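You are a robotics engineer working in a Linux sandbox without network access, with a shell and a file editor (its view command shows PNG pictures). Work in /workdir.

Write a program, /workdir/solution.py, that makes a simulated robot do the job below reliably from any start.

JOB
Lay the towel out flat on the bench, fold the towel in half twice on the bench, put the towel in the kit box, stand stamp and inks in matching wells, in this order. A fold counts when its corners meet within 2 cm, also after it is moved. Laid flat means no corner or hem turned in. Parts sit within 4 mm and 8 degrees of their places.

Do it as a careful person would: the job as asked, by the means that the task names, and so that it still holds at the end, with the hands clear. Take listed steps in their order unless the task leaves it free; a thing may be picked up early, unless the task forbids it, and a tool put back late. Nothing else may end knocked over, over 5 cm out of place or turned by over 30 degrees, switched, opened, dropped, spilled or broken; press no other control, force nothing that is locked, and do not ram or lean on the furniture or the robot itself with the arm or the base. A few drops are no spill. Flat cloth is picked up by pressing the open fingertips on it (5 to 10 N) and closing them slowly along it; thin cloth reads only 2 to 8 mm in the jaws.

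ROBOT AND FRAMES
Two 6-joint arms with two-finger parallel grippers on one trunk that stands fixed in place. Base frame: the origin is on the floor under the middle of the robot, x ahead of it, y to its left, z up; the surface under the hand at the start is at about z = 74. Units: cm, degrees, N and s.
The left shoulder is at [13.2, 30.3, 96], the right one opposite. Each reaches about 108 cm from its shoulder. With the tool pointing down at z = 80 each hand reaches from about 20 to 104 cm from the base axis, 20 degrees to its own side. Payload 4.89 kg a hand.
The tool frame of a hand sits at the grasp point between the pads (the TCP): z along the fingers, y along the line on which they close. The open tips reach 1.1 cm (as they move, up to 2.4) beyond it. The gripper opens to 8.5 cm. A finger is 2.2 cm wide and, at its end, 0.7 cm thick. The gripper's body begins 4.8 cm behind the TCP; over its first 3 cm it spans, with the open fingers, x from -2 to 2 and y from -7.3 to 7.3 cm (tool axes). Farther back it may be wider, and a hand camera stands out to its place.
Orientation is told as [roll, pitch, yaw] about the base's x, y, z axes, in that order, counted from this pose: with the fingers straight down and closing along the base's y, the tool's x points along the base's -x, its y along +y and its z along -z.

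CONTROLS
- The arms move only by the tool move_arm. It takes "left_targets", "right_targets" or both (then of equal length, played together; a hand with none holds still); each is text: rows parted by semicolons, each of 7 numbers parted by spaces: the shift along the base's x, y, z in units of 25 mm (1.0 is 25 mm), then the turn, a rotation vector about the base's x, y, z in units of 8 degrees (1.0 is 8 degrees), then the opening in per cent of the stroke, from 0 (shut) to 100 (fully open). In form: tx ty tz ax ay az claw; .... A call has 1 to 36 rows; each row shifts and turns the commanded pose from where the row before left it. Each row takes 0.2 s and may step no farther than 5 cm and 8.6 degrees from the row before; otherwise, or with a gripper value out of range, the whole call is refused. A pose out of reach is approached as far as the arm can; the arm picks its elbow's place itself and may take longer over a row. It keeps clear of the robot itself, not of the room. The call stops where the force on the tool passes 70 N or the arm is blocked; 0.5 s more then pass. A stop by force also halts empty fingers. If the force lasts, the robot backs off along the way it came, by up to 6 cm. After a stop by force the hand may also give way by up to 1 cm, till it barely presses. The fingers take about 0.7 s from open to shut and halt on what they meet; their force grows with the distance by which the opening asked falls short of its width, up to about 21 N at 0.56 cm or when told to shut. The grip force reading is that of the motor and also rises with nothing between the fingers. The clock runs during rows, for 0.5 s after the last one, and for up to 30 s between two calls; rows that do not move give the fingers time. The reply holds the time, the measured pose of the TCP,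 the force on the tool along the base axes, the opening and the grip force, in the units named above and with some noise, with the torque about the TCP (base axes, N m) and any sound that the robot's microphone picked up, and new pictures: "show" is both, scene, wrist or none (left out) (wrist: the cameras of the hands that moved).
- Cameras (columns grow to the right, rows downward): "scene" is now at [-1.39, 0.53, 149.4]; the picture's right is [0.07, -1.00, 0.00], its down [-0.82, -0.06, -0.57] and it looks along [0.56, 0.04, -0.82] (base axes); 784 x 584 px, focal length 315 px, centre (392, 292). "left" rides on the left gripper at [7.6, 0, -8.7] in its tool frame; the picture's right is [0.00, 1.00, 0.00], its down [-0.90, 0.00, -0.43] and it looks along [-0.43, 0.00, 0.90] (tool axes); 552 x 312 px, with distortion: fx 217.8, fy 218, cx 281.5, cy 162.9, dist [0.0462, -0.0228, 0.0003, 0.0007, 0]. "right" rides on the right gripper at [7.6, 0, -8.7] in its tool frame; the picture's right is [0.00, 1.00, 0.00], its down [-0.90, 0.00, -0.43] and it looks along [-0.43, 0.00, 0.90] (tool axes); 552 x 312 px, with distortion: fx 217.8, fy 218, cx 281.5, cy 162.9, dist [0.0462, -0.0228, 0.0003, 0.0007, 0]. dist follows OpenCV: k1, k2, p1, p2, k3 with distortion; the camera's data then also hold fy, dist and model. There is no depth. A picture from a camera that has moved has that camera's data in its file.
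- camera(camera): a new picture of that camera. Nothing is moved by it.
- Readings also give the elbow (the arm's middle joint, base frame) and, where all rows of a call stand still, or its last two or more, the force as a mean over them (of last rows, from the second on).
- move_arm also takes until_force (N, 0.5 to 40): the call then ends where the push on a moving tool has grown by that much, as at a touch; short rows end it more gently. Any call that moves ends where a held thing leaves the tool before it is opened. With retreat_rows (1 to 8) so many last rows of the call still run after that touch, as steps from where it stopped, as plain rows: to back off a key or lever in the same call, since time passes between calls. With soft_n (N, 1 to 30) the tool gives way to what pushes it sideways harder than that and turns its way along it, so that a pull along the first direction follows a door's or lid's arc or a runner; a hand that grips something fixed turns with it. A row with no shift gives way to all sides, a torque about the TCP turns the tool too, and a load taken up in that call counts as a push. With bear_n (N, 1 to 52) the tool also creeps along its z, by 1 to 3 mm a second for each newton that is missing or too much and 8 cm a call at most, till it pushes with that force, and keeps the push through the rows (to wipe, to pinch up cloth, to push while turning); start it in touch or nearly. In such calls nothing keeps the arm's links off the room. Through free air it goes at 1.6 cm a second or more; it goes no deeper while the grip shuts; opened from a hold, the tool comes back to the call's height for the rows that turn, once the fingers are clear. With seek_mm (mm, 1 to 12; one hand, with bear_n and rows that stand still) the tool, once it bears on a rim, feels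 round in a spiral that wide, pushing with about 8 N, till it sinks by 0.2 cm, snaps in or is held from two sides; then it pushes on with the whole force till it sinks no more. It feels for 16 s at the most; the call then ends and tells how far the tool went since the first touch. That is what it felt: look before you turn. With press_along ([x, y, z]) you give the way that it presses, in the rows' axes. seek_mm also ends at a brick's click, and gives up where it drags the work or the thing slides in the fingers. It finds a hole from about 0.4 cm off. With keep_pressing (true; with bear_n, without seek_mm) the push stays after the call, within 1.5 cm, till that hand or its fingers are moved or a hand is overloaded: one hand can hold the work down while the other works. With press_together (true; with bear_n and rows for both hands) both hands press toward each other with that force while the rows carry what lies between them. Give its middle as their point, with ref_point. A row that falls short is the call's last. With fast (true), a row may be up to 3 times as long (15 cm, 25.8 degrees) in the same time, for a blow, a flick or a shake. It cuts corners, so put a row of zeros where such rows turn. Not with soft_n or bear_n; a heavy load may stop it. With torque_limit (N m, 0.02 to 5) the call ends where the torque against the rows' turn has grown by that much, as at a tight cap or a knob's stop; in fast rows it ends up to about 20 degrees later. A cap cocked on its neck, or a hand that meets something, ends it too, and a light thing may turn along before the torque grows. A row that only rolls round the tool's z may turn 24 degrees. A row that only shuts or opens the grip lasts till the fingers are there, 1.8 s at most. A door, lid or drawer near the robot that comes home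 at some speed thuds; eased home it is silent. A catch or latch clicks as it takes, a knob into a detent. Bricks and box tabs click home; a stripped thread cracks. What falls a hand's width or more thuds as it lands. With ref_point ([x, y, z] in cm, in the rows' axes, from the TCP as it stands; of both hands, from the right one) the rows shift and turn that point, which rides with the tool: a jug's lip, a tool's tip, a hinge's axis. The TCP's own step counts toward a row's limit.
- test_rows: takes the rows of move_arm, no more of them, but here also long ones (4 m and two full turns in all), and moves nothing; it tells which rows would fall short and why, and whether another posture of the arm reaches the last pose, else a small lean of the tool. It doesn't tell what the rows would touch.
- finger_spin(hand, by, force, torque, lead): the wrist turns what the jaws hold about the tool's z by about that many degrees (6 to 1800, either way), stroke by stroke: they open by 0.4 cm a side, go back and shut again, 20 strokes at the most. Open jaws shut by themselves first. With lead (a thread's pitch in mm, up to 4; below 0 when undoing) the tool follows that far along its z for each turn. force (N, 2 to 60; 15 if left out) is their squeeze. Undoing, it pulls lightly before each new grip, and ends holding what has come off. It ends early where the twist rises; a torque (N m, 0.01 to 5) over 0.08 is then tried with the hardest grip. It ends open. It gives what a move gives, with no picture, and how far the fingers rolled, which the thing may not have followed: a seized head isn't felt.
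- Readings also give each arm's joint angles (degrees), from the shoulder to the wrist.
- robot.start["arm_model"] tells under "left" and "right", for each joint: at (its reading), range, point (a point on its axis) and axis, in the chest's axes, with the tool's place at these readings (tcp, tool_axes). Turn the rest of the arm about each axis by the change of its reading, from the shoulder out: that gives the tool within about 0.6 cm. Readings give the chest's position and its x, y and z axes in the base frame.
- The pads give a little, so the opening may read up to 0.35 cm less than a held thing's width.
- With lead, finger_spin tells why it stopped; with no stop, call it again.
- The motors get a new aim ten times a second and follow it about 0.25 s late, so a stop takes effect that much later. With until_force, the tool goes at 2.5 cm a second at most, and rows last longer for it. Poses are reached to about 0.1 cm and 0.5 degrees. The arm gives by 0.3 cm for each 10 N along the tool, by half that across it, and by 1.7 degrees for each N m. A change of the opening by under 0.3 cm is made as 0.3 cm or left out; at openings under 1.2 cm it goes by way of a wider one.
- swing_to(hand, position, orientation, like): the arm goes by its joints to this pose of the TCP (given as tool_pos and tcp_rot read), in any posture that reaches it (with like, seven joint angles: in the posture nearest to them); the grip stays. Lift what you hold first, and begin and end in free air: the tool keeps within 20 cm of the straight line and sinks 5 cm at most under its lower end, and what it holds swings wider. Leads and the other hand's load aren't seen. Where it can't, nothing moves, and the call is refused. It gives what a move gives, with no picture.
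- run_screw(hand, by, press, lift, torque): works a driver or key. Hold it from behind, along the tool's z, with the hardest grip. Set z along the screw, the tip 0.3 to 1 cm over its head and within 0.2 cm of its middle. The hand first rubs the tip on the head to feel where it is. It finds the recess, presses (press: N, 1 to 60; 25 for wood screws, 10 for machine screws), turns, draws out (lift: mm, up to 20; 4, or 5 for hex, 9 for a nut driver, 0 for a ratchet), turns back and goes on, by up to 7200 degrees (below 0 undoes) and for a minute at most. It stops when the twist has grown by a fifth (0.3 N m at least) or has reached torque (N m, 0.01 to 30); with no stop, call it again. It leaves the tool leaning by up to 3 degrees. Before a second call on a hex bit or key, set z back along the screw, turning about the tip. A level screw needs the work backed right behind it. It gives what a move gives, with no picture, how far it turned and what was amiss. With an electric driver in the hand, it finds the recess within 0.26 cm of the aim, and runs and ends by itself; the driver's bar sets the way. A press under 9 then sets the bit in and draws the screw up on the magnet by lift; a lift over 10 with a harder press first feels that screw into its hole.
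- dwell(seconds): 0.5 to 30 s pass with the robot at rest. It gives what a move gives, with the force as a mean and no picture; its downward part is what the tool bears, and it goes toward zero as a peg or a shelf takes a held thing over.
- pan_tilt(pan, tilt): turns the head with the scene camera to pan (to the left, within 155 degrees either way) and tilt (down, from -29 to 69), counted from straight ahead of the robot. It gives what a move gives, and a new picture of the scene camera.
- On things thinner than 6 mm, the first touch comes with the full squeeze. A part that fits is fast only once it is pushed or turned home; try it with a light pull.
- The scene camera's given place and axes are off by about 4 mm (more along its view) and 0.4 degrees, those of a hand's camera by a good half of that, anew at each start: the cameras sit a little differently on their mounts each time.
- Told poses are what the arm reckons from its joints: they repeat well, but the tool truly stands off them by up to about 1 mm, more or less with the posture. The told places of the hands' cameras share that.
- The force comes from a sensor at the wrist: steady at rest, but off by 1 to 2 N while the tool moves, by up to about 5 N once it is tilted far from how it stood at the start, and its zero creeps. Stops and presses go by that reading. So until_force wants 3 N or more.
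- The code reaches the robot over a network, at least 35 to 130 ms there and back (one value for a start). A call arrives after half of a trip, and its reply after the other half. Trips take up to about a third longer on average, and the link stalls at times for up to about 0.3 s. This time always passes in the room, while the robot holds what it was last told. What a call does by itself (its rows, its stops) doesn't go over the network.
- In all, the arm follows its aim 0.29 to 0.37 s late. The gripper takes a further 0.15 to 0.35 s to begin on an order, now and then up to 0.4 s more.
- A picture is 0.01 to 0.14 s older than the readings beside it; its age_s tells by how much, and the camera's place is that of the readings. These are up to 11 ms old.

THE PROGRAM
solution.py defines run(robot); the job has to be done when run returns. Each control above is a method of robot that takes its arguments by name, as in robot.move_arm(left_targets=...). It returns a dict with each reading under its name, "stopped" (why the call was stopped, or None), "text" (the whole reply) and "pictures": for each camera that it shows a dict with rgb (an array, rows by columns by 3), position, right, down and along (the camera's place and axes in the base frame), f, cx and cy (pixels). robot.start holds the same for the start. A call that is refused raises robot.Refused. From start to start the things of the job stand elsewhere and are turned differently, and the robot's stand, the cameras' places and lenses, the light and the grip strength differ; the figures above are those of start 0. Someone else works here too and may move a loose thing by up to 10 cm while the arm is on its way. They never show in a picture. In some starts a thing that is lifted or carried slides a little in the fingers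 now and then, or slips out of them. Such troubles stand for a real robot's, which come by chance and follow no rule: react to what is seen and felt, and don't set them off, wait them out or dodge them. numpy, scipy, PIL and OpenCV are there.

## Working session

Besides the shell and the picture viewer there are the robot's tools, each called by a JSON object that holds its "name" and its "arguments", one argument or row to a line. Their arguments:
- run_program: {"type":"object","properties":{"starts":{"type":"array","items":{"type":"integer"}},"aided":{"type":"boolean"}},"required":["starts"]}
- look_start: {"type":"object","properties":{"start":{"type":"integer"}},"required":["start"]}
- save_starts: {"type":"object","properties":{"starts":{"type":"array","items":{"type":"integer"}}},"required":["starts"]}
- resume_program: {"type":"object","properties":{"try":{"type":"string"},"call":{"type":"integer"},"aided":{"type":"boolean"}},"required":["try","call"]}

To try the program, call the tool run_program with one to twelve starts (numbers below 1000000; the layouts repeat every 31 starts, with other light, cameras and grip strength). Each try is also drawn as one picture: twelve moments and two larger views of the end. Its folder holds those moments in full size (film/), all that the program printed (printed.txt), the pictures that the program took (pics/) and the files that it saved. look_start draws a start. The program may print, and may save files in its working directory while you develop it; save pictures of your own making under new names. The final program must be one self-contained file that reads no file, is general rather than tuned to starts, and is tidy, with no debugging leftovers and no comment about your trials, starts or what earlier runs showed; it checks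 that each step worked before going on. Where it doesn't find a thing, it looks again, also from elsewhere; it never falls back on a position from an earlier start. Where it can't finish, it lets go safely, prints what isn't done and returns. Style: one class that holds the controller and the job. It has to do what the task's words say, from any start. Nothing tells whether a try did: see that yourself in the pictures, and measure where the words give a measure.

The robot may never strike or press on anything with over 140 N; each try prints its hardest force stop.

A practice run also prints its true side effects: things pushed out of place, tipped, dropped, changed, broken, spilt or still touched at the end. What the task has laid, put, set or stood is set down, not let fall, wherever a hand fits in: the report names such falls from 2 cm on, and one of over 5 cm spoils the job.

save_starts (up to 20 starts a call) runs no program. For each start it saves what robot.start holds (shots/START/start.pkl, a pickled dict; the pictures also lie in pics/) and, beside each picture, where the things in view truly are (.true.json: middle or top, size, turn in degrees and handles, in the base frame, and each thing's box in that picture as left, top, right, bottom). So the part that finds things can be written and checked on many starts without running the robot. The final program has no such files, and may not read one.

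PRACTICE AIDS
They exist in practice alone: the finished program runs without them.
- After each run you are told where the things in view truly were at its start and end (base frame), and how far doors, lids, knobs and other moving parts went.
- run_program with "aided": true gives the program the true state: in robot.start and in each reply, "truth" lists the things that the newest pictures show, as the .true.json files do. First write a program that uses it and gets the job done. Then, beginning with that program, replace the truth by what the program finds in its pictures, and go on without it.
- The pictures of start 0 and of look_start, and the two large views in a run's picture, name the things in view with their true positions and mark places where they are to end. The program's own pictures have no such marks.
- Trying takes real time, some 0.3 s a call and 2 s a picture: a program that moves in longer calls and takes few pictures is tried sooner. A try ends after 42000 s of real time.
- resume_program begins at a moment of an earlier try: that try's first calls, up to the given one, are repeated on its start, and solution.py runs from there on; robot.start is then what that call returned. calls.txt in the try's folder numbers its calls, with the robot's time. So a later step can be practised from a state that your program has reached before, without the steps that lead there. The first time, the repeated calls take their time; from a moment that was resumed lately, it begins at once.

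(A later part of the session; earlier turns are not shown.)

```bash
cd /workdir && python3 - <<'E' && dev/q.sh "stand((.2,.5),6.5); gather(4.0,.8); to(6,6); pic(); hang()" "MORE=-.5"
import sys; sys.path.insert(0,'dev')
from ed import *
sub('50_towel_hold.py','''        self.send(rows, bear_n=force)
''','''        if self.send(rows, bear_n=force)["stopped"] and during > 3:
            self.opening.update({hand: self.width(hand) for hand in ways})
            self.stroke(ways, opening, force, (before, during - 2, after), thickness)
''')
method('60_fold.py','press_pad','')
method('60_fold.py','pressed','')
method('60_fold.py','fold_across','''
    def fold_across(self, crease):
        """Fold the strip in half.  Gives the crease to carry it by."""
        plan = self.lift_and_lay(crease, self.pinch_ruck)
        return self.crease_of(self.checked(self.find_towel(36), PAD_LONG, PAD_TOLERANCE), plan.berth.heading, 4)
''')
sub('dev/gaps.py',"around('pressed',lambda j:K_(j,'dab'))\n","")
E
```

```text
19:37:07
```

{"name": "resume_program", "arguments": {
  "try": "105_start25",
  "call": 133,
  "aided": true
}}

```text
start 25: the program ran to its end; ended at 329 s after 7 calls; force stops 0; side effects: towel is still touched; picture: runs/117_start25/film.png
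truly, at the start (base frame, cm): towel middle [76.7, 16.5, 76.3], its own corners [[73.8, 28.4, 74.1], [82.9, 17.0, 74.1], [65.1, 9.1, 74.1], [75.8, 28.2, 74.4]], 16% lying open; bench top [82.3, -39.5, 74.0], turned -90.0 degrees; kit box top [58.8, -31.2, 74.5], turned -90.0 degrees; dot stamp middle [60.2, -56.6, 77.6], turned 173.0 degrees; red ink pot middle [66.8, -57.3, 76.9], turned -97.0 degrees; yellow ink pot middle [53.7, -55.8, 76.9], turned -97.0 degrees; green ink pot middle [48.0, -56.3, 76.9], turned -50.0 degrees; blue ink pot middle [73.3, -58.1, 76.9], turned -97.0 degrees; kit box middle [58.8, -34.5, 75.8], turned -90.0 degrees; ink tray middle [60.2, -56.6, 74.5], turned -97.0 degrees
truly, at the end (base frame, cm): towel middle [70.6, 10.0, 74.2], its own corners [[72.8, -13.2, 74.1], [83.8, 29.9, 74.1], [84.1, 29.6, 74.4], [72.9, -13.5, 74.1]], 49% lying open; dot stamp middle [60.2, -56.6, 77.6], turned 173.0 degrees; red ink pot middle [66.8, -57.3, 76.9], turned -97.0 degrees; yellow ink pot middle [53.7, -55.8, 76.9], turned -97.0 degrees; green ink pot middle [48.0, -56.3, 76.9], turned -50.0 degrees; blue ink pot middle [73.3, -58.1, 76.9], turned -97.0 degrees
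f2.pin 4 len -0.3 -0.2  0.2  0.4 out  0.9  0.6 -0.6 -0.4 at 23.6 16.7 z  0.4  0.0  0.0  0.0 | 47.4/47.4 | top 0.9 w 6.51 6.51
f2.pin 5 len -0.2 -0.0  0.0  0.3 out  0.7  0.4 -0.4 -0.1 at 22.3 16.9 z  0.3  0.0  0.0  0.0 | 44.9/44.9 | top 2.2 w 3.88 3.92
[np.float64(74.12), np.float64(74.17)]
EXC ow 4 (left hand): the held thing left the tool; the commanded pose is now the measured one
```

```bash
cd /workdir && python3 - <<'E' && dev/q.sh "stand((.2,.5),6.5); gather(4.0,.8); to(6,6); pic(); hang()" "MORE=-.5"
import sys; sys.path.insert(0,'dev')
from ed import *
sub('dev/q.py',"j.go({h:[j.shifted(P[h],z=74+z)] for h in HANDS},step=.5); j.set_jaws","any(j.move({h:[j.shifted(P[h],z=74+z)] for h in HANDS},step=.5) for _ in range(3)); j.set_jaws")
E
```

```text
19:38:37
```

{"name": "resume_program", "arguments": {
  "try": "105_start25",
  "call": 133,
  "aided": true
}}

```text
start 25: the program ran to its end; ended at 342 s after 15 calls; force stops 0; side effects: towel is still touched; picture: runs/118_start25/film.png
truly, at the start (base frame, cm): towel middle [76.7, 16.5, 76.3], its own corners [[73.8, 28.4, 74.1], [82.9, 17.0, 74.1], [65.1, 9.1, 74.1], [75.8, 28.2, 74.4]], 16% lying open; bench top [82.3, -39.5, 74.0], turned -90.0 degrees; kit box top [58.8, -31.2, 74.5], turned -90.0 degrees; dot stamp middle [60.2, -56.6, 77.6], turned 173.0 degrees; red ink pot middle [66.8, -57.3, 76.9], turned -97.0 degrees; yellow ink pot middle [53.7, -55.8, 76.9], turned -97.0 degrees; green ink pot middle [48.0, -56.3, 76.9], turned -50.0 degrees; blue ink pot middle [73.3, -58.1, 76.9], turned -97.0 degrees; kit box middle [58.8, -34.5, 75.8], turned -90.0 degrees; ink tray middle [60.2, -56.6, 74.5], turned -97.0 degrees
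truly, at the end (base frame, cm): towel middle [70.6, 10.0, 87.3], its own corners [[77.2, 8.8, 77.0], [77.6, 10.9, 74.1], [80.9, 9.4, 76.5], [76.9, 6.9, 76.7]], 6% lying open; kit box top [58.8, -31.2, 74.5], turned -90.0 degrees; dot stamp middle [60.2, -56.6, 77.6], turned 173.0 degrees; red ink pot middle [66.8, -57.3, 76.9], turned -97.0 degrees; yellow ink pot middle [53.7, -55.8, 76.9], turned -97.0 degrees; green ink pot middle [48.0, -56.3, 76.9], turned -50.0 degrees; blue ink pot middle [73.3, -58.1, 76.9], turned -97.0 degrees
f2.pin 4 len -0.3 -0.2  0.2  0.4 out  0.9  0.6 -0.6 -0.4 at 23.6 16.7 z  0.4  0.0  0.0  0.0 | 47.4/47.4 | top 0.9 w 6.51 6.51
f2.pin 6 len -0.2  0.0 -0.0  0.3 out  0.7  0.4 -0.4 -0.2 at 22.4 17.0 z  0.3  0.0  0.0  0.0 | 45.1/45.1 | top 2.1 w 3.88 4.09
[np.float64(74.13), np.float64(74.14)]
f2.pin 10 len -0.9  0.4 -0.4 -0.2 out  2.2  0.6 -0.6 -0.4 at 21.3 17.3 z  0.3  0.0  0.0  0.0 | 42.8/42.8 | top 2.9 w 0.32 0.32
f2.hang 15 len -1.0  1.5 -1.5 -1.2 out  3.5 -0.1  0.1  0.3 at 22.4 15.6 | 4.7/4.8 | top 25.9 w 0.32 0.32
```

```bash
cd /workdir && cat dev/lc.py; python3 dev/lc.py 3; cat runs/118*/log.txt | cut -c1-200
```

```text
# last N hand pictures of the newest run, cropped round the fingertips
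import sys,glob,os,cv2,numpy as np
r=sorted(os.listdir('runs'))[-1]; fs=[f for f in sorted(glob.glob(f'runs/{r}/pics/*.png')) if 'scene' not in f][-int(sys.argv[1]):]
im=[cv2.resize(np.uint8(255*(cv2.imread(f)[135:235,216:346]/255.)**.65),None,fx=2.2,fy=2.2,interpolation=cv2.INTER_CUBIC) for f in fs]; n=min(len(im),4); im+=[0*im[0]]*(-len(im)%n)
cv2.imwrite('tmp/a.png',np.vstack([np.hstack(im[i:i+n]) for i in range(0,len(im),n)]))
>> resumed 105_start25:23
1 t313 r1  scene 
2 t320 r23   l[63.7,11.6,75.0,-13.1,6.6,-1.6] F[0.1,0.1,-1.0] w6.51 r[76.5,8.3,75.0,166.7,-7.1,1.6] F[0.4,-0.1,0.1] w6.51 
3 t322 r26 settle  l[63.8,11.6,73.7,-13.1,6.7,-1.7] F[-0.1,-0.2,1.0] w6.51 stopped in row 6 (left hand): the force on the tool changed by as much as was asked; the c
4 t323 r30 settle  r[76.5,8.3,73.7,166.7,-7.1,1.6] F[-0.2,-0.1,2.0] w6.51 stopped in row 6 (right hand): the force on the tool changed by as much as was asked; the 
>> K f2.pin 4 len -0.3 -0.2  0.2  0.4 out  0.9  0.6 -0.6 -0.4 at 23.6 16.7 z  0.4  0.0  0.0  0.0 | 47.4/47.4 | top 0.9 w 6.51 6.51
5 t325 r37 stroke  l[63.9,11.6,73.8,-13.1,6.6,-1.5] F[-0.5,-0.4,0.5] w5.84 r[76.5,8.3,73.9,166.7,-6.5,1.7] F[0.2,-0.4,2.5] w5.71 stopped in row 6 (left hand): the held thing left the tool; the command
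6 t330 r52 stroke/stroke  l[64.1,11.5,74.1,-13.0,7.2,-1.9] F[0.2,0.3,11.3] w3.88 r[76.6,8.4,74.1,166.8,-6.0,1.8] F[0.3,-1.5,10.5] w4.09 
>> K f2.pin 6 len -0.2  0.0 -0.0  0.3 out  0.7  0.4 -0.4 -0.2 at 22.4 17.0 z  0.3  0.0  0.0  0.0 | 45.1/45.1 | top 2.1 w 3.88 4.09
7 t330 r52  right 
8 t331 r57   l[63.7,11.7,74.2,-13.1,6.5,-1.3] F[0.5,-0.2,-0.3] w4.13 r[76.5,8.3,74.2,166.7,-7.1,1.6] F[0.2,-0.2,1.1] w4.03 stopped in row 4 (left hand): the held thing left the tool; the commanded pos
9 t333 r60   l[63.8,11.6,74.8,-13.1,7.0,-1.4] F[-0.6,0.9,-2.0] w4.13 r[76.5,8.3,74.8,166.7,-6.6,1.5] F[0.0,-0.5,-0.5] w4.03 
10 t334 r67 set_jaws  l[63.8,11.5,74.8,-13.1,7.1,-1.4] F[-0.6,0.9,-0.4] w0.32 r[76.5,8.3,74.9,166.7,-6.5,1.4] F[0.0,-0.6,2.6] w0.32 
>> K f2.pin 10 len -0.9  0.4 -0.4 -0.2 out  2.2  0.6 -0.6 -0.4 at 21.3 17.3 z  0.3  0.0  0.0  0.0 | 42.8/42.8 | top 2.9 w 0.32 0.32
11 t334 r67  right 
12 t336 r77   l[63.7,11.6,80.0,-13.1,6.6,-1.8] F[0.1,-0.5,-2.2] w0.32 r[76.5,8.3,79.9,166.7,-7.1,1.6] F[-0.1,-0.2,-0.6] w0.32 
13 t336 r78  right 
14 t340 r95   l[63.7,11.6,97.9,-13.2,6.8,-1.4] F[1.3,-0.9,-1.7] w0.32 r[76.6,8.3,97.9,166.9,-3.2,4.6] F[-2.5,0.2,0.0] w0.32 
15 t342 r102   
>> K f2.hang 15 len -1.0  1.5 -1.5 -1.2 out  3.5 -0.1  0.1  0.3 at 22.4 15.6 | 4.7/4.8 | top 25.9 w 0.32 0.32
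```

View /workdir/tmp/a.png

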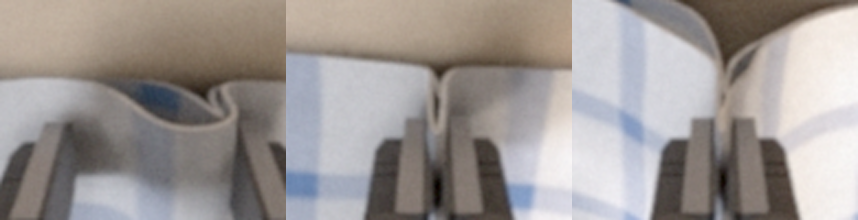

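```bash
cd /workdir && python3 - <<'E' && dev/q.sh "to(1,4); st(a,.2,4.6); cl(a); to(3.5,4); K(); st(b,.5,8.); pic(); ga(b,4.0); hs(b,.8); to(6,6); pic(); hang()" "MORE=-.5"
import sys; sys.path.insert(0,'dev')
from ed import *
sub('dev/q.py',"    def pic():","""    def mv(h,z,**k): any(j.move({h:[j.shifted(P[h],z=74+z)]},step=1.,**k) for _ in range(3))
    def st(h,off,op): P[h]=j.shifted(P[h],off*way); mv(h,1.5,opening=op); j.settle({h:P[h]})
    def cl(h,to=0.,f=10): j.stroke({h:0*way},to,f,(4,9,3)); K()
    def ga(h,to,f=10): cl(h,to,f); pic()
    def hs(h,z): mv(h,z); j.set_jaws([h],0.); K(); pic()
    def pic():""")
E
```

```text
19:47:10
```

{"name": "resume_program", "arguments": {
  "try": "105_start25",
  "call": 133,
  "aided": true
}}

```text
start 25: the program ran to its end; ended at 358 s after 18 calls; force stops 0; side effects: towel is still touched; picture: runs/119_start25/film.png
truly, at the start (base frame, cm): towel middle [76.7, 16.5, 76.3], its own corners [[73.8, 28.4, 74.1], [82.9, 17.0, 74.1], [65.1, 9.1, 74.1], [75.8, 28.2, 74.4]], 16% lying open; bench top [82.3, -39.5, 74.0], turned -90.0 degrees; kit box top [58.8, -31.2, 74.5], turned -90.0 degrees; dot stamp middle [60.2, -56.6, 77.6], turned 173.0 degrees; red ink pot middle [66.8, -57.3, 76.9], turned -97.0 degrees; yellow ink pot middle [53.7, -55.8, 76.9], turned -97.0 degrees; green ink pot middle [48.0, -56.3, 76.9], turned -50.0 degrees; blue ink pot middle [73.3, -58.1, 76.9], turned -97.0 degrees; kit box middle [58.8, -34.5, 75.8], turned -90.0 degrees; ink tray middle [60.2, -56.6, 74.5], turned -97.0 degrees
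truly, at the end (base frame, cm): towel middle [71.7, 9.7, 88.4], its own corners [[79.7, 6.8, 78.0], [79.4, 6.8, 77.5], [81.9, 8.0, 79.0], [79.7, 4.2, 79.6]], 7% lying open; kit box top [58.8, -31.2, 74.5], turned -90.0 degrees; dot stamp middle [60.2, -56.6, 77.6], turned 173.0 degrees; red ink pot middle [66.8, -57.3, 76.9], turned -97.0 degrees; yellow ink pot middle [53.7, -55.8, 76.9], turned -97.0 degrees; green ink pot middle [48.0, -56.3, 76.9], turned -50.0 degrees; blue ink pot middle [73.3, -58.1, 76.9], turned -97.0 degrees
f2.pin 5 len -0.0  0.0 -0.0  0.2 out  0.6  0.4 -0.4 -0.2 at 23.0 14.7 z  0.4  0.0  0.0  0.0 | 46.4/46.4 | top 2.0 w 0.32 4.65
f2.pin 6 len  0.1  0.1 -0.1  0.2 out  0.7  0.5 -0.5 -0.4 at 23.0 14.6 z  0.4  0.0  0.0  0.0 | 46.2/46.2 | top 4.3 w 0.21 4.65
f2.pin 10 len -0.2  0.1 -0.1 -0.1 out  1.0  0.7 -0.7 -0.4 at 21.3 16.5 z  0.3  0.0  0.0  0.1 | 42.7/42.7 | top 4.5 w 0.21 3.92
f2.pin 13 len -1.2 -0.3  0.3 -0.1 out  1.8  1.2 -1.2 -0.6 at 19.8 17.9 z  0.3  0.0  0.0  0.1 | 39.6/39.6 | top 4.7 w 0.21 0.56
f2.hang 18 len -1.2  0.2 -0.2 -1.8 out  2.0 -0.1  0.1  0.8 at 20.3 18.5 | 4.4/4.4 | top 27.6 w 0.21 0.38
```

```bash
cd /workdir && python3 dev/lc.py 4
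```

```text
(no output)
```

View /workdir/tmp/a.png

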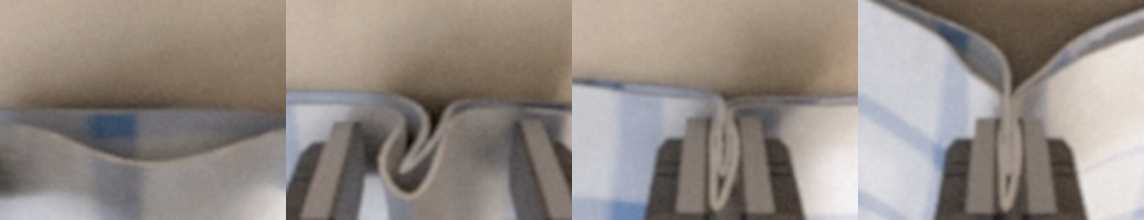

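```bash
cd /workdir && dev/q.sh "stand((.2,.5),4.4); gather(2.0,.35); to(6,6); K(); pic(); hang()" "MORE=-.5"
```

```text
19:51:52
```

{"name": "resume_program", "arguments": {
  "try": "105_start25",
  "call": 133,
  "aided": true
}}

```text
start 25: the program ran to its end; ended at 344 s after 13 calls; force stops 0; side effects: towel is still touched; picture: runs/120_start25/film.png
truly, at the start (base frame, cm): towel middle [76.7, 16.5, 76.3], its own corners [[73.8, 28.4, 74.1], [82.9, 17.0, 74.1], [65.1, 9.1, 74.1], [75.8, 28.2, 74.4]], 16% lying open; bench top [82.3, -39.5, 74.0], turned -90.0 degrees; kit box top [58.8, -31.2, 74.5], turned -90.0 degrees; dot stamp middle [60.2, -56.6, 77.6], turned 173.0 degrees; red ink pot middle [66.8, -57.3, 76.9], turned -97.0 degrees; yellow ink pot middle [53.7, -55.8, 76.9], turned -97.0 degrees; green ink pot middle [48.0, -56.3, 76.9], turned -50.0 degrees; blue ink pot middle [73.3, -58.1, 76.9], turned -97.0 degrees; kit box middle [58.8, -34.5, 75.8], turned -90.0 degrees; ink tray middle [60.2, -56.6, 74.5], turned -97.0 degrees
truly, at the end (base frame, cm): towel middle [68.5, 10.5, 85.3], its own corners [[73.4, 8.2, 74.2], [74.6, 12.6, 74.1], [80.2, 7.6, 75.7], [76.7, 6.6, 75.9]], 9% lying open; kit box top [58.8, -31.2, 74.5], turned -90.0 degrees; dot stamp middle [60.2, -56.6, 77.6], turned 173.0 degrees; red ink pot middle [66.8, -57.3, 76.9], turned -97.0 degrees; yellow ink pot middle [53.7, -55.8, 76.9], turned -97.0 degrees; green ink pot middle [48.0, -56.3, 76.9], turned -50.0 degrees; blue ink pot middle [73.3, -58.1, 76.9], turned -97.0 degrees
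f2.pin 4 len -0.3 -0.1  0.1  0.4 out  0.9  0.6 -0.6 -0.4 at 23.5 16.8 z  0.4  0.0  0.0  0.0 | 47.3/47.3 | top 0.9 w 4.23 4.17
f2.pin 5 len -0.2  0.1 -0.1  0.3 out  0.8  0.4 -0.4 -0.1 at 22.3 16.8 z  0.4  0.0  0.0  0.0 | 44.9/44.9 | top 1.4 w 1.96 1.89
[np.float64(74.26), np.float64(74.32)]
f2.pin 8 len -0.5  0.4 -0.4 -0.1 out  1.6  0.8 -0.8 -0.6 at 21.9 16.5 z  0.4  0.0  0.0  0.0 | 44.0/44.0 | top 1.7 w 0.24 0.28
f2.pin 10 len -0.9  0.6 -0.6 -0.3 out  2.4  1.2 -1.2 -1.0 at 21.5 16.2 z  0.2  0.0  0.0  0.0 | 43.4/43.4 | top 6.6 w 0.21 0.28
f2.hang 13 len -1.6  0.1 -0.1 -1.8 out  6.7  0.0 -0.0  3.6 at 23.8 12.2 | 7.5/7.7 | top 25.2 w 0.21 0.28
```

```bash
cd /workdir && python3 dev/lc.py 3
```

```text
(no output)
```

View /workdir/tmp/a.png

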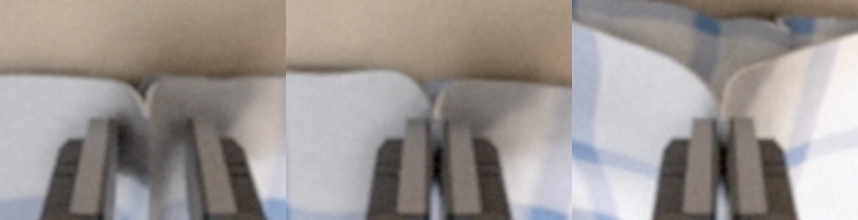

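```bash
cd /workdir && python3 - <<'E' && dev/q.sh "stand((.2,.5),4.4); gb(2.0); again(4.0); gb(0.); to(6,6); K(); pic(); hang()" "MORE=.3"
import sys; sys.path.insert(0,'dev')
from ed import *
sub('dev/q.py',"    def pic():","""    def gb(to,f=10): j.stroke(dict.fromkeys(HANDS,0*way),to,f,(4,8,3)); K(); pic()
    def up(z): any(j.move({h:[j.shifted(P[h],z=74+z)] for h in HANDS},step=.5) for _ in range(3))
    def again(op): up(.8); j.set_jaws(HANDS,op); pic(); j.settle(P)
    def pic():""")
E
```

```text
19:55:49
```

{"name": "resume_program", "arguments": {
  "try": "105_start25",
  "call": 133,
  "aided": true
}}

```text
start 25: the program ran to its end; ended at 351 s after 17 calls; force stops 0; side effects: towel is still touched; picture: runs/121_start25/film.png
truly, at the start (base frame, cm): towel middle [76.7, 16.5, 76.3], its own corners [[73.8, 28.4, 74.1], [82.9, 17.0, 74.1], [65.1, 9.1, 74.1], [75.8, 28.2, 74.4]], 16% lying open; bench top [82.3, -39.5, 74.0], turned -90.0 degrees; kit box top [58.8, -31.2, 74.5], turned -90.0 degrees; dot stamp middle [60.2, -56.6, 77.6], turned 173.0 degrees; red ink pot middle [66.8, -57.3, 76.9], turned -97.0 degrees; yellow ink pot middle [53.7, -55.8, 76.9], turned -97.0 degrees; green ink pot middle [48.0, -56.3, 76.9], turned -50.0 degrees; blue ink pot middle [73.3, -58.1, 76.9], turned -97.0 degrees; kit box middle [58.8, -34.5, 75.8], turned -90.0 degrees; ink tray middle [60.2, -56.6, 74.5], turned -97.0 degrees
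truly, at the end (base frame, cm): towel middle [68.9, 10.3, 86.4], its own corners [[72.7, 9.9, 74.2], [72.4, 13.4, 74.1], [78.4, 10.0, 75.8], [75.8, 7.0, 75.3]], 7% lying open; kit box top [58.8, -31.2, 74.5], turned -90.0 degrees; dot stamp middle [60.2, -56.6, 77.6], turned 173.0 degrees; red ink pot middle [66.8, -57.3, 76.9], turned -97.0 degrees; yellow ink pot middle [53.7, -55.8, 76.9], turned -97.0 degrees; green ink pot middle [48.0, -56.3, 76.9], turned -50.0 degrees; blue ink pot middle [73.3, -58.1, 76.9], turned -97.0 degrees
f2.pin 4 len -0.3 -0.2  0.2  0.5 out  1.0  0.6 -0.6 -0.4 at 23.4 16.8 z  0.3  0.0  0.0  0.0 | 47.2/47.2 | top 0.9 w 4.23 4.17
f2.pin 5 len -0.3 -0.1  0.1  0.3 out  0.7  0.3 -0.3 -0.1 at 22.3 16.8 z  0.4  0.0  0.0  0.0 | 44.9/44.9 | top 2.0 w 1.89 1.89
f2.pin 12 len -0.2  0.2 -0.2  0.0 out  0.6  0.2 -0.2  0.0 at 21.9 15.5 z  0.4  0.0  0.0  0.0 | 44.0/44.0 | top 2.4 w 0.49 0.24
f2.pin 14 len -0.6  0.3 -0.3 -0.1 out  0.8  0.4 -0.4 -0.2 at 20.8 15.1 z  0.4  0.0  0.0  0.0 | 41.8/41.8 | top 7.3 w 0.49 0.24
f2.hang 17 len -1.6  0.1 -0.1 -1.1 out  6.1 -0.6  0.6  4.3 at 23.1 10.5 | 7.2/7.3 | top 25.0 w 0.49 0.24
```

```bash
cd /workdir && python3 dev/lc.py 4
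```

```text
(no output)
```

View /workdir/tmp/a.png

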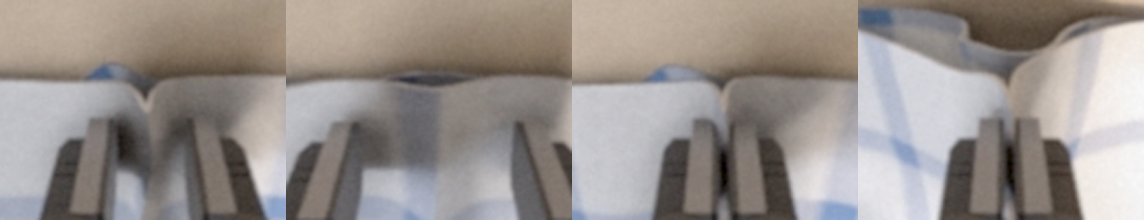

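```bash
cd /workdir && for d in runs/104_*; do echo $d; grep -h ">> K f2" $d/log.txt | sed 's/>> K f2.//; s/ z [-0-9. ]*|/ |/' | cut -c1-130; done | head -110; grep -n "def pinch_ruck" -A22 src_bak_104/60_fold.py
```

```text
runs/104_start62
start 142 len -0.6  0.3 -0.3  0.3 out  0.2  0.0 -0.0 -0.3 at 23.5 16.8 | 47.5/47.5 | top 1.3 w 8.51 8.51
pin 156 len -1.5  0.0 -0.0  0.2 out  1.1  0.7 -0.7 -0.7 at 18.9 16.5 | 38.1/38.1 | top 5.2 w 0.49 0.34
hang 158 len -1.9  0.1 -0.1 -0.5 out -0.2  1.2 -1.2 -0.8 at 19.4 18.2 | 6.2/6.3 | top 26.9 w 0.49 0.34
see 167 len -2.9 -0.2  0.2  0.1 out  2.1  1.2 -1.2 -0.8 at 19.4 17.8 | 4.5/4.5 | top 2.3 w 8.51 1.75
runs/104_start67
start 131 len  0.5 -0.4  0.4 -0.7 out  0.1  0.1 -0.1 -0.4 at 23.6 16.5 | 48.0/48.0 | top 1.6 w 8.5 8.5
pin 137 len  0.4 -0.2  0.2 -1.3 out  0.3  0.0 -0.0 -0.1 at 20.1 16.2 | 40.7/40.7 | top 3.6 w 0.53 0.38
hang 139 len -0.2 -0.1  0.1 -2.0 out  0.6 -0.8  0.8  1.4 at 21.0 16.2 | 3.4/3.9 | top 25.7 w 0.49 0.35
see 144 len -0.1 -0.1  0.1 -1.5 out  0.2 -0.7  0.7  1.0 at 20.1 17.0 | 2.3/2.7 | top 2.1 w 8.47 1.75
runs/104_start70
start 146 len  0.4  1.1 -1.1  0.7 out  0.8  0.5 -0.5  0.7 at 23.0 16.0 | 47.9/47.9 | top 0.9 w 8.52 8.47
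pin 152 len  0.1  1.2 -1.2 -0.1 out  1.3  0.9 -0.9  0.7 at 19.4 16.4 | 40.0/40.0 | top 3.4 w 0.41 0.53
hang 154 len -1.8  0.4 -0.4 -0.0 out  4.3  2.6 -2.6 -1.1 at 20.3 16.5 | 6.9/7.0 | top 29.2 w 0.41 0.48
see 162 len -2.2  0.1 -0.1  1.1 out  3.9  3.2 -3.2 -1.6 at 18.9 17.5 | 7.4/7.4 | top 2.7 w 8.52 1.8
runs/104_start71
start 88 len -0.2 -0.7  0.7  0.1 out -0.1  0.1 -0.1 -0.1 at 23.8 16.9 | 48.1/48.1 | top 0.8 w 8.53 8.53
pin 95 len -0.4 -0.9  0.9 -0.1 out -0.2 -0.2  0.2  0.5 at 18.8 17.3 | 38.1/38.1 | top 7.3 w 0.4 0.47
hang 97 len -0.6 -0.4  0.4 -1.3 out -1.6 -1.8  1.8  1.6 at 20.1 18.5 | 5.4/5.4 | top 25.6 w 0.36 0.47
see 102 len -0.8 -0.7  0.7 -0.9 out -1.5 -1.9  1.9  2.5 at 19.8 18.7 | 4.4/4.4 | top 3.0 w 8.5 1.76
start 249 len -0.5  0.3 -0.3 -0.5 out -0.6 -0.2  0.2 -0.1 at 23.8 17.0 | 47.6/47.6 | top 1.5 w 8.53 8.53
pin 256 len -0.4  0.5 -0.5 -0.7 out  0.2  0.6 -0.6 -1.0 at 18.4 18.0 | 36.8/36.8 | top 7.7 w 0.5 0.43
hang 258 len -1.2  0.6 -0.6 -1.0 out  1.3  0.9 -0.9 -0.9 at 20.3 17.8 | 4.7/4.7 | top 25.8 w 0.5 0.4
see 265 len -1.0  0.5 -0.5 -0.9 out  1.7  1.1 -1.1 -1.3 at 19.7 18.5 | 3.0/3.2 | top 2.5 w 8.5 1.8
runs/104_start73
start 112 len  0.5 -0.4  0.4 -0.3 out  0.6  0.2 -0.2  0.2 at 23.7 16.6 | 48.2/48.2 | top 1.2 w 8.53 8.53
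start 325 len  0.6 -0.8  0.8  1.0 out  1.0 -0.6  0.6  0.8 at 22.9 16.0 | 47.4/47.4 | top 0.9 w 8.53 8.53
pin 331 len  0.4 -0.6  0.6  0.7 out  1.2 -0.6  0.6  0.6 at 19.2 15.9 | 39.7/39.7 | top 3.4 w 0.43 0.59
hang 333 len -0.9 -0.4  0.4  0.1 out  3.0  0.1 -0.1  0.0 at 20.6 14.9 | 3.4/3.6 | top 29.3 w 0.41 0.43
runs/104_start74
runs/104_start78
runs/104_start79
start 222 len -0.8 -0.2  0.2  0.1 out -0.4 -0.3  0.3  0.2 at 23.5 16.7 | 47.0/47.0 | top 2.0 w 8.52 8.52
pin 229 len -1.8 -0.5  0.5  0.4 out -0.2 -0.6  0.6  0.6 at 19.0 16.4 | 38.1/38.1 | top 6.8 w 0.36 0.59
hang 231 len -2.8 -0.9  0.9 -1.8 out -0.3 -1.4  1.4  2.2 at 21.5 16.7 | 5.9/6.0 | top 25.0 w 0.36 0.48
see 236 len -1.8 -0.8  0.8 -1.1 out -0.4 -1.3  1.4  2.9 at 21.1 16.6 | 4.3/4.4 | top 2.0 w 8.48 1.77
runs/104_start84
runs/104_start87
start 123 len -0.4  0.1 -0.1 -0.3 out  0.0  0.1 -0.1 -0.5 at 23.8 16.9 | 47.6/47.6 | top 1.0 w 8.5 8.5
pin 130 len -1.4 -0.5  0.5  0.2 out  1.0  0.7 -0.7 -1.1 at 19.2 17.0 | 38.5/38.5 | top 7.8 w 0.47 0.39
hang 132 len -1.4  0.0  0.0 -0.8 out  1.2  0.1 -0.1  0.1 at 21.1 16.6 | 2.5/2.7 | top 25.7 w 0.43 0.39
see 137 len -1.4  0.0  0.0 -0.8 out  1.0 -0.1  0.1 -0.0 at 20.8 16.6 | 1.8/1.8 | top 1.8 w 8.5 1.79
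runs/104_start88
start 238 len -0.2 -0.0  0.0  0.2 out  0.4  0.3 -0.3 -0.3 at 23.7 16.7 | 47.6/47.6 | top 1.2 w 8.52 8.52
pin 252 len -0.4  0.6 -0.6 -0.4 out  0.6 -0.0  0.0  0.1 at 18.6 17.3 | 37.4/37.4 | top 5.5 w 0.44 0.53
hang 254 len -0.7  0.4 -0.4 -0.6 out  1.1 -0.7  0.7  0.7 at 20.1 15.7 | 2.2/2.4 | top 25.8 w 0.44 0.48
see 259 len -0.8  0.4 -0.4 -0.1 out  0.8 -0.5  0.5  0.3 at 19.6 16.0 | 1.8/1.8 | top 2.5 w 8.52 1.8
runs/104_start91
start 239 len -0.3 -0.4  0.4 -0.2 out -0.0  0.1 -0.1 -0.3 at 23.6 16.8 | 47.4/47.4 | top 1.1 w 8.52 8.52
pin 246 len -1.2 -1.3  1.3  0.7 out  0.4  0.6 -0.6 -0.7 at 19.3 15.8 | 38.8/38.8 | top 6.9 w 0.36 0.41
hang 248 len -2.6 -2.1  2.1 -1.5 out  2.0  1.4 -1.4  2.5 at 22.1 13.9 | 4.1/5.8 | top 24.8 w 0.36 0.41
see 255 len -2.5 -2.2  2.2 -0.8 out  1.7  1.5 -1.5  1.9 at 19.8 13.2 | 5.7/5.7 | top 2.8 w 8.52 1.8
302:    def pinch_ruck(self, poses, way):
303-        """Pinch up both layers of a halved towel; grip anew where they are not shut flat in the jaws."""
304-        def astray():
305-            return [hand for hand in HANDS if not FOURFOLD < self.width(hand) < WEDGED]
306-
307-        self.pinch_ridge(poses, way, WIDE_OPENING)
308-        for height in (5.0, 2.2):
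309-            if astray():
310-                self.go({hand: [self.shifted(pose, z=BENCH_Z + height)] for hand, pose in poses.items()}, step=1.2)
311-        for height in (1.3, 0.8, 2.0, 0.8):
312-            for hand in astray():
313-                self.set_jaws([hand], 2.4)
314-                self.go({hand: [self.shifted(poses[hand], z=BENCH_Z + height)]})
315-                self.set_jaws([hand], 0.0)
316-        if astray():
317-            raise RuntimeError("a hand has not got hold of both layers")
318-
319-    def release_ridge(self):
320-        """Open both hands, draw them back along the fingers, and part them."""
321-        self.set_jaws(HANDS, 1.8)
322-        poses = {hand: self.pose(hand) for hand in HANDS}
323-        self.move({hand: [pose - [*5.5 * self.fingers_of(pose), 0, 0, 0], self.aside(hand, pose)]
324-                   for hand, pose in poses.items()}, step=2.5)
```

```bash
cd /workdir && for d in runs/08[1-9]_* runs/09*_* runs/10[0-3]_* runs/105_*; do n=$(grep -c ">> K f2" $d/log.txt); [ "$n" -gt 0 ] && { echo $d; grep -h ">> K f2.\(start\|see\)\|>> K bx.see" $d/log.txt | sed 's/>> K //; s/ z [-0-9. ]*|/ |/; s/| top.*//' | cut -c1-100; }; done | head -70; cat tmp/r_pat.py | head -50
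```

```text
runs/091_start25
f2.start 6 r -0.2 -0.3  0.1  0.4 t  0.4  0.2 -0.3 -0.3 at 23.7 17.3 | 47.5/47.5 
f2.see 31 r  1.1  0.7 -0.8 -1.0 t -1.0 -2.1  1.4  1.8 at 17.1 18.2 | 4.2/4.3 
bx.see 48 r  1.1  1.1 -1.1 -1.1 t -0.5 -1.2  0.6  1.0 at 21.3 18.3 | 3.0/3.1 
runs/092_start25
f2.start 6 r -0.2 -0.3  0.1  0.4 t  0.4  0.2 -0.3 -0.3 at 23.7 17.3 | 47.5/47.5 
f2.see 27 r -2.0 -0.3  1.9  0.5 t  2.2 -0.8 -3.6  2.2 at 18.5 19.0 | 7.0/7.0 
runs/093_start25
f2.start 6 r -0.2 -0.3  0.1  0.4 t  0.4  0.2 -0.3 -0.3 at 23.7 17.3 | 47.5/47.5 
f2.see 29 r -1.8  0.6  0.7  0.5 t  0.9 -0.8 -0.1  0.1 at 17.0 21.1 | 2.9/2.9 
runs/094_start25
f2.start 6 r -0.2 -0.3  0.1  0.4 t  0.4  0.2 -0.3 -0.3 at 23.7 17.3 | 47.5/47.5 
f2.see 24 r -1.0  0.3  0.7 -0.0 t  2.7 -1.5 -1.1 -0.1 at 19.5 19.6 | 4.4/4.4 
runs/095_start25
f2.start 6 r -0.2 -0.3  0.1  0.4 t  0.4  0.2 -0.3 -0.3 at 23.7 17.3 | 47.5/47.5 
f2.see 26 r -0.1 -2.4  2.0  0.5 t  4.4 -0.1 -5.3  1.0 at 22.1 16.2 | 17.3/17.3 
runs/096_start25
f2.start 19 r -0.2 -0.3 -0.0  0.4 t  0.4  0.2 -0.3 -0.3 at 23.6 17.3 | 47.5/47.5 
f2.see 43 r -0.4  0.0  0.2  0.2 t  0.5 -0.6 -0.3  0.4 at 20.7 18.9 | 1.2/1.2 
runs/097_start25
f2.start 17 r -0.1 -0.2  0.0  0.4 t  0.4  0.2 -0.3 -0.3 at 23.6 17.3 | 47.4/47.4 
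f2.see 35 r -1.0  0.2  0.4  0.3 t  1.5 -1.1 -0.5  0.1 at 20.1 19.2 | 2.8/2.8 
runs/098_start11
f2.start 15 r -0.2  0.1 -0.2  0.3 t  0.3 -0.3  0.2 -0.2 at 23.7 16.5 | 47.9/47.9 
f2.see 33 r -1.0  0.2  0.3  0.4 t  1.1 -0.3 -0.9  0.0 at 20.1 18.8 | 2.4/2.4 
runs/099_start11
f2.start 13 r -0.2  0.2 -0.3  0.2 t  0.3 -0.3  0.2 -0.2 at 23.7 16.5 | 48.0/48.0 
f2.see 39 r -0.9  0.4  0.4  0.2 t  1.5 -0.8 -0.5 -0.2 at 21.1 19.2 | 2.6/2.6 
runs/100_start11
f2.start 13 len -0.3  0.3 -0.3  0.3 out  0.2 -0.1  0.1  0.1 at 23.7 16.4 | 48.0/48.0 
runs/101_start11
f2.start 13 len -0.2  0.3 -0.3  0.3 out  0.2 -0.1  0.1  0.1 at 23.6 16.4 | 47.9/47.9 
f2.see 27 len -1.6  0.0 -0.0 -0.3 out  0.4 -0.6  0.6  0.9 at 20.7 16.1 | 1.9/1.9 
runs/102_start25
f2.start 15 len -0.3 -0.3  0.3  0.6 out  0.3  0.1 -0.1  0.0 at 23.6 17.2 | 47.5/47.5 
f2.see 26 len -4.4 -0.2  0.2 -2.9 out  6.7 -0.2  0.2  7.0 at 23.7  9.9 | 10.0/10.0 
f2.see 28 len -4.4 -0.2  0.2 -2.9 out  6.7 -0.2  0.2  7.0 at 23.7  9.9 | 10.0/10.0 
runs/103_start25
f2.start 15 len -0.4 -0.3  0.3  0.5 out  0.5  0.1 -0.1  0.1 at 23.6 17.1 | 47.4/47.4 
f2.see 43 len -0.8  0.4 -0.4 -0.1 out  1.0 -0.2  0.2  0.2 at 19.3 17.3 | 1.7/1.7 
f2.see 45 len -0.8  0.4 -0.4 -0.1 out  1.0 -0.2  0.2  0.2 at 19.3 17.3 | 1.7/1.7 
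runs/105_start25
f2.start 18 len -0.3 -0.2  0.2  0.4 out  0.9  0.6 -0.6 -0.4 at 23.6 16.7 | 47.4/47.4 
f2.see 37 len -1.7  0.1 -0.1 -0.7 out  1.8  0.2 -0.2  0.5 at 20.6 18.7 | 2.6/2.6 
f2.see 56 len -1.7  0.1 -0.1 -0.7 out  1.8  0.2 -0.2  0.5 at 20.6 18.7 | 2.6/2.6 
bx.see 74 len -1.4  0.1 -0.1 -0.9 out  1.9  0.4 -0.4  0.4 at 21.5 16.5 | 2.6/2.7 
OPS=''
@resumed
def run(j):
    j.limit=5000; T0=time.time()
    way=j.toward(90.6); hem=np.array([way[1],-way[0]]); A=np.array([[*way,0],[*hem,0],[0,0,1]]); O=np.array([*j.pose('left')[:2]+way-2.2*hem,74.1]); order=[2,1,0,3]; H='right'
    W=lambda x,y:O[:2]+x*way+y*hem
    def C(): return ((np.array(j.truth['towel']['own_corners'])-O)@A.T)[order]
    def K(tag):
        k=C(); F=lambda v:' '.join('%.1f'%x for x in v); D=k[:,None]-k[None]
        print(tag,j.n,'x',F(k[:,0]),'y',F(k[:,1]),'z',F(k[:,2]),'gap %.1f/%.1f'%(np.linalg.norm(D[...,:2],axis=2).max(),np.linalg.norm(D,axis=2).max()),'top %.1f'%(j.truth['towel']['top_z']-74),j.width(H))
    def free():
        j.move({H:[j.raised(j.pose(H),7)]},step=2.5); K('free')
    def look():
        k=C().mean(0); j.travel({H:j.at(W(k[0]+3,k[1]-3),74+12,180)},over=80,opening=8.5); j.picture(H)
    def down(p,yaw,op):
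        yaw=90+j.wrap(yaw-90,180); P=j.at(p,74,yaw); j.opening[H]=op; j.move({H:[j.shifted(j.pose(H),z=80),j.shifted(P,z=80),j.shifted(P,z=76-(op>3))]}); j.move({H:[j.shifted(P,z=72)]},step=.4,ease=1,until_force=3.5); return j.pose(H)
    def up(): j.move({H:[j.raised(j.pose(H),5)]})
    def slide(by,f=3): j.play({H:[j.shifted(j.pose(H),by)]},[max(3,int(np.linalg.norm(by)/.5))],bear_n=f)
    def pat_long(over=0.):
        k=C(); y0=k[:,1].max()+1.5; down(W(k[:,0].max()+1.2,y0),j.heading(hem)+90,0); slide((k[:,1].min()+.7-over-y0)*hem); K(' long'); slide(2*hem); up(); K('long')
    def pat_short(over=0.):
        k=C(); x0=k[:,0].min()-1.5; down(W(x0,k[:,1].min()-1.2),j.heading(way)+90,0); slide((k[:,0].max()-.7+over-x0)*way); K(' short'); slide(-2*way); up(); K('short')
    def squeeze(h,to,lift=0):
        k=C(); m=(k[:,:2].max(0)+k[:,:2].min(0))/2; u=j.unit(m); p=m-(h-1.1)*u; out=u[0]*way+u[1]*hem
        down(W(*p),j.heading(out),8.0); j.stroke({H:0*way},to,4,(2,9,3)); K(' squeezed'); j.picture(H)
        if lift:
            P=j.pose(H); j.move({H:[j.shifted(j.raised(P,lift),-.15*lift*out)]},step=2); K(' lifted'); j.picture('scene'); j.move({H:[j.raised(P,.3)]},step=1.5); K(' lowered')
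        j.stroke({H:0*way},7.5,2,(1,5,2)); up(); K('opened')
    def press(x,y,by=(0,0),f=10):
        down(W(x,y),90,0); slide(by[0]*way+by[1]*hem+1e-3,f); K(' pressed'); up(); K('press %s'%((x,y,by),))
    j.picture('scene'); K('start')
    exec(OPS,dict(globals(),**locals()))
    print(time.strftime('%T',time.gmtime(T0)),time.strftime('%T',time.gmtime()))
```

```bash
cd /workdir && python3 - <<'E' && dev/q.sh "stand((.2,.5),8.2); gb(3.5); again(8.2,3.2); K(); gb(2.0); gb(0.,4); to(4,4); pic(); hang(21)" "MORE=0"
import sys; sys.path.insert(0,'dev')
from ed import *
sub('dev/q.py',"def again(op): up(.8)","def again(op,z=.8): up(z)")
E
```

```text
20:05:14
```

{"name": "resume_program", "arguments": {
  "try": "105_start25",
  "call": 133,
  "aided": true
}}

```text
start 25: the program ran to its end; ended at 362 s after 20 calls; force stops 0; side effects: towel is still touched; picture: runs/122_start25/film.png
truly, at the start (base frame, cm): towel middle [76.7, 16.5, 76.3], its own corners [[73.8, 28.4, 74.1], [82.9, 17.0, 74.1], [65.1, 9.1, 74.1], [75.8, 28.2, 74.4]], 16% lying open; bench top [82.3, -39.5, 74.0], turned -90.0 degrees; kit box top [58.8, -31.2, 74.5], turned -90.0 degrees; dot stamp middle [60.2, -56.6, 77.6], turned 173.0 degrees; red ink pot middle [66.8, -57.3, 76.9], turned -97.0 degrees; yellow ink pot middle [53.7, -55.8, 76.9], turned -97.0 degrees; green ink pot middle [48.0, -56.3, 76.9], turned -50.0 degrees; blue ink pot middle [73.3, -58.1, 76.9], turned -97.0 degrees; kit box middle [58.8, -34.5, 75.8], turned -90.0 degrees; ink tray middle [60.2, -56.6, 74.5], turned -97.0 degrees
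truly, at the end (base frame, cm): towel middle [70.6, 9.9, 88.2], its own corners [[78.1, 8.5, 77.5], [76.6, 8.0, 76.1], [78.8, 8.8, 77.0], [78.0, 6.5, 77.2]], 4% lying open; kit box top [58.8, -31.2, 74.5], turned -90.0 degrees; dot stamp middle [60.2, -56.6, 77.6], turned 173.0 degrees; red ink pot middle [66.8, -57.3, 76.9], turned -97.0 degrees; yellow ink pot middle [53.7, -55.8, 76.9], turned -97.0 degrees; green ink pot middle [48.0, -56.3, 76.9], turned -50.0 degrees; blue ink pot middle [73.3, -58.1, 76.9], turned -97.0 degrees
f2.pin 4 len -0.3 -0.2  0.2  0.4 out  0.9  0.6 -0.6 -0.4 at 23.6 16.7 z  0.3  0.0  0.0  0.0 | 47.4/47.4 | top 0.9 w 8.22 8.22
f2.pin 5 len -0.3 -0.1  0.1  0.4 out  0.8  0.5 -0.5 -0.3 at 21.1 17.1 z  0.3  0.0  0.0  0.0 | 42.5/42.5 | top 3.2 w 3.36 3.25
f2.pin 12 len -0.3 -0.2  0.2  0.4 out  0.8  0.6 -0.6 -0.3 at 21.1 17.1 z  0.3  0.0  0.0  0.0 | 42.4/42.4 | top 3.7 w 8.29 8.22
f2.pin 13 len -0.3 -0.1  0.1  0.4 out  0.8  0.5 -0.5 -0.4 at 17.9 17.2 z  0.3  0.0  0.0  0.0 | 36.1/36.1 | top 5.3 w 1.89 1.93
f2.pin 15 len -0.5 -0.1  0.1  0.4 out  1.0  0.5 -0.5 -0.4 at 17.6 16.9 z  0.4  0.0  0.0  0.0 | 35.5/35.5 | top 5.6 w 0.35 0.53
f2.hang 20 len -0.2  0.7 -0.7 -0.4 out  1.3 -0.6  0.6  1.1 at 18.2 16.0 | 2.4/2.5 | top 26.3 w 0.35 0.53
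```

```bash
cd /workdir && sed -i 's/\[135:235,216:346\]/[125:275,196:366]/; s/fx=2.2,fy=2.2/fx=1.5,fy=1.5/; s/n=min(len(im),4)/n=min(len(im),5)/' dev/lc.py; python3 dev/lc.py 5
```

```text
(no output)
```

View /workdir/tmp/a.png

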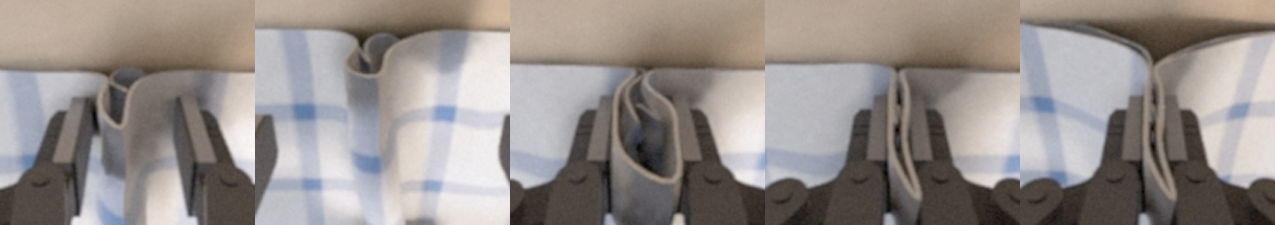

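```bash
cd /workdir && dev/q.sh "to(1,4); st(a,.2,6.4); cl(a); to(3.5,4); K(); st(b,.5,8.2); ga(b,3.5); mv(b,3.2); j.set_jaws([b],8.2); st(b,0,8.2); ga(b,2.); ga(b,0.,4); regrip(a,.3,2.8); to(4,4); pic(); hang(21)" "MORE=0"
```

```text
20:11:18
```

{"name": "resume_program", "arguments": {
  "try": "105_start25",
  "call": 133,
  "aided": true
}}

```text
start 25: the program ran to its end; ended at 374 s after 26 calls; force stops 0; side effects: towel is still touched; picture: runs/123_start25/film.png
truly, at the start (base frame, cm): towel middle [76.7, 16.5, 76.3], its own corners [[73.8, 28.4, 74.1], [82.9, 17.0, 74.1], [65.1, 9.1, 74.1], [75.8, 28.2, 74.4]], 16% lying open; bench top [82.3, -39.5, 74.0], turned -90.0 degrees; kit box top [58.8, -31.2, 74.5], turned -90.0 degrees; dot stamp middle [60.2, -56.6, 77.6], turned 173.0 degrees; red ink pot middle [66.8, -57.3, 76.9], turned -97.0 degrees; yellow ink pot middle [53.7, -55.8, 76.9], turned -97.0 degrees; green ink pot middle [48.0, -56.3, 76.9], turned -50.0 degrees; blue ink pot middle [73.3, -58.1, 76.9], turned -97.0 degrees; kit box middle [58.8, -34.5, 75.8], turned -90.0 degrees; ink tray middle [60.2, -56.6, 74.5], turned -97.0 degrees
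truly, at the end (base frame, cm): towel middle [70.9, 9.7, 88.5], its own corners [[78.8, 7.5, 79.3], [79.6, 6.3, 77.8], [81.6, 7.3, 78.8], [78.5, 5.1, 79.4]], 5% lying open; kit box top [58.8, -31.2, 74.5], turned -90.0 degrees; dot stamp middle [60.2, -56.6, 77.6], turned 173.0 degrees; red ink pot middle [66.8, -57.3, 76.9], turned -97.0 degrees; yellow ink pot middle [53.7, -55.8, 76.9], turned -97.0 degrees; green ink pot middle [48.0, -56.3, 76.9], turned -50.0 degrees; blue ink pot middle [73.3, -58.1, 76.9], turned -97.0 degrees
f2.pin 5 len -0.0  0.1 -0.1  0.2 out  1.2  0.9 -0.9 -0.9 at 22.8 14.2 z  0.4  0.0  0.0  0.0 | 45.9/45.9 | top 2.3 w 0.32 4.65
f2.pin 6 len  0.0  0.3 -0.3 -0.0 out  1.3  1.1 -1.1 -0.9 at 22.4 14.1 z  0.3  0.0  0.0  0.0 | 45.2/45.2 | top 4.4 w 0.32 4.65
f2.pin 9 len -0.1  0.1 -0.1  0.0 out  1.4  1.1 -1.1 -0.9 at 20.1 16.0 z  0.3  0.0  0.0  0.0 | 40.5/40.5 | top 4.3 w 0.32 3.33
f2.pin 16 len -0.4 -0.1  0.1  0.2 out  1.8  1.5 -1.5 -1.3 at 16.6 19.2 z  0.4  0.0  0.0  0.0 | 33.4/33.4 | top 6.1 w 0.32 1.68
f2.pin 18 len -0.7 -0.1  0.1  0.1 out  1.9  1.5 -1.5 -1.1 at 16.1 19.5 z  0.4  0.0  0.0  0.1 | 32.4/32.4 | top 6.3 w 0.32 0.45
f2.pin 22 len -0.6 -0.1  0.1  0.2 out  1.7  1.4 -1.4 -1.3 at 16.1 19.0 z  0.4  0.0  0.0  0.1 | 32.5/32.5 | top 6.3 w 0.53 0.45
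f2.hang 26 len -0.2  0.8 -0.8 -0.9 out  2.2  0.5 -0.5 -0.3 at 16.4 18.1 | 3.7/3.8 | top 26.9 w 0.35 0.45
```

```bash
cd /workdir && python3 dev/lc.py 4
```

```text
(no output)
```

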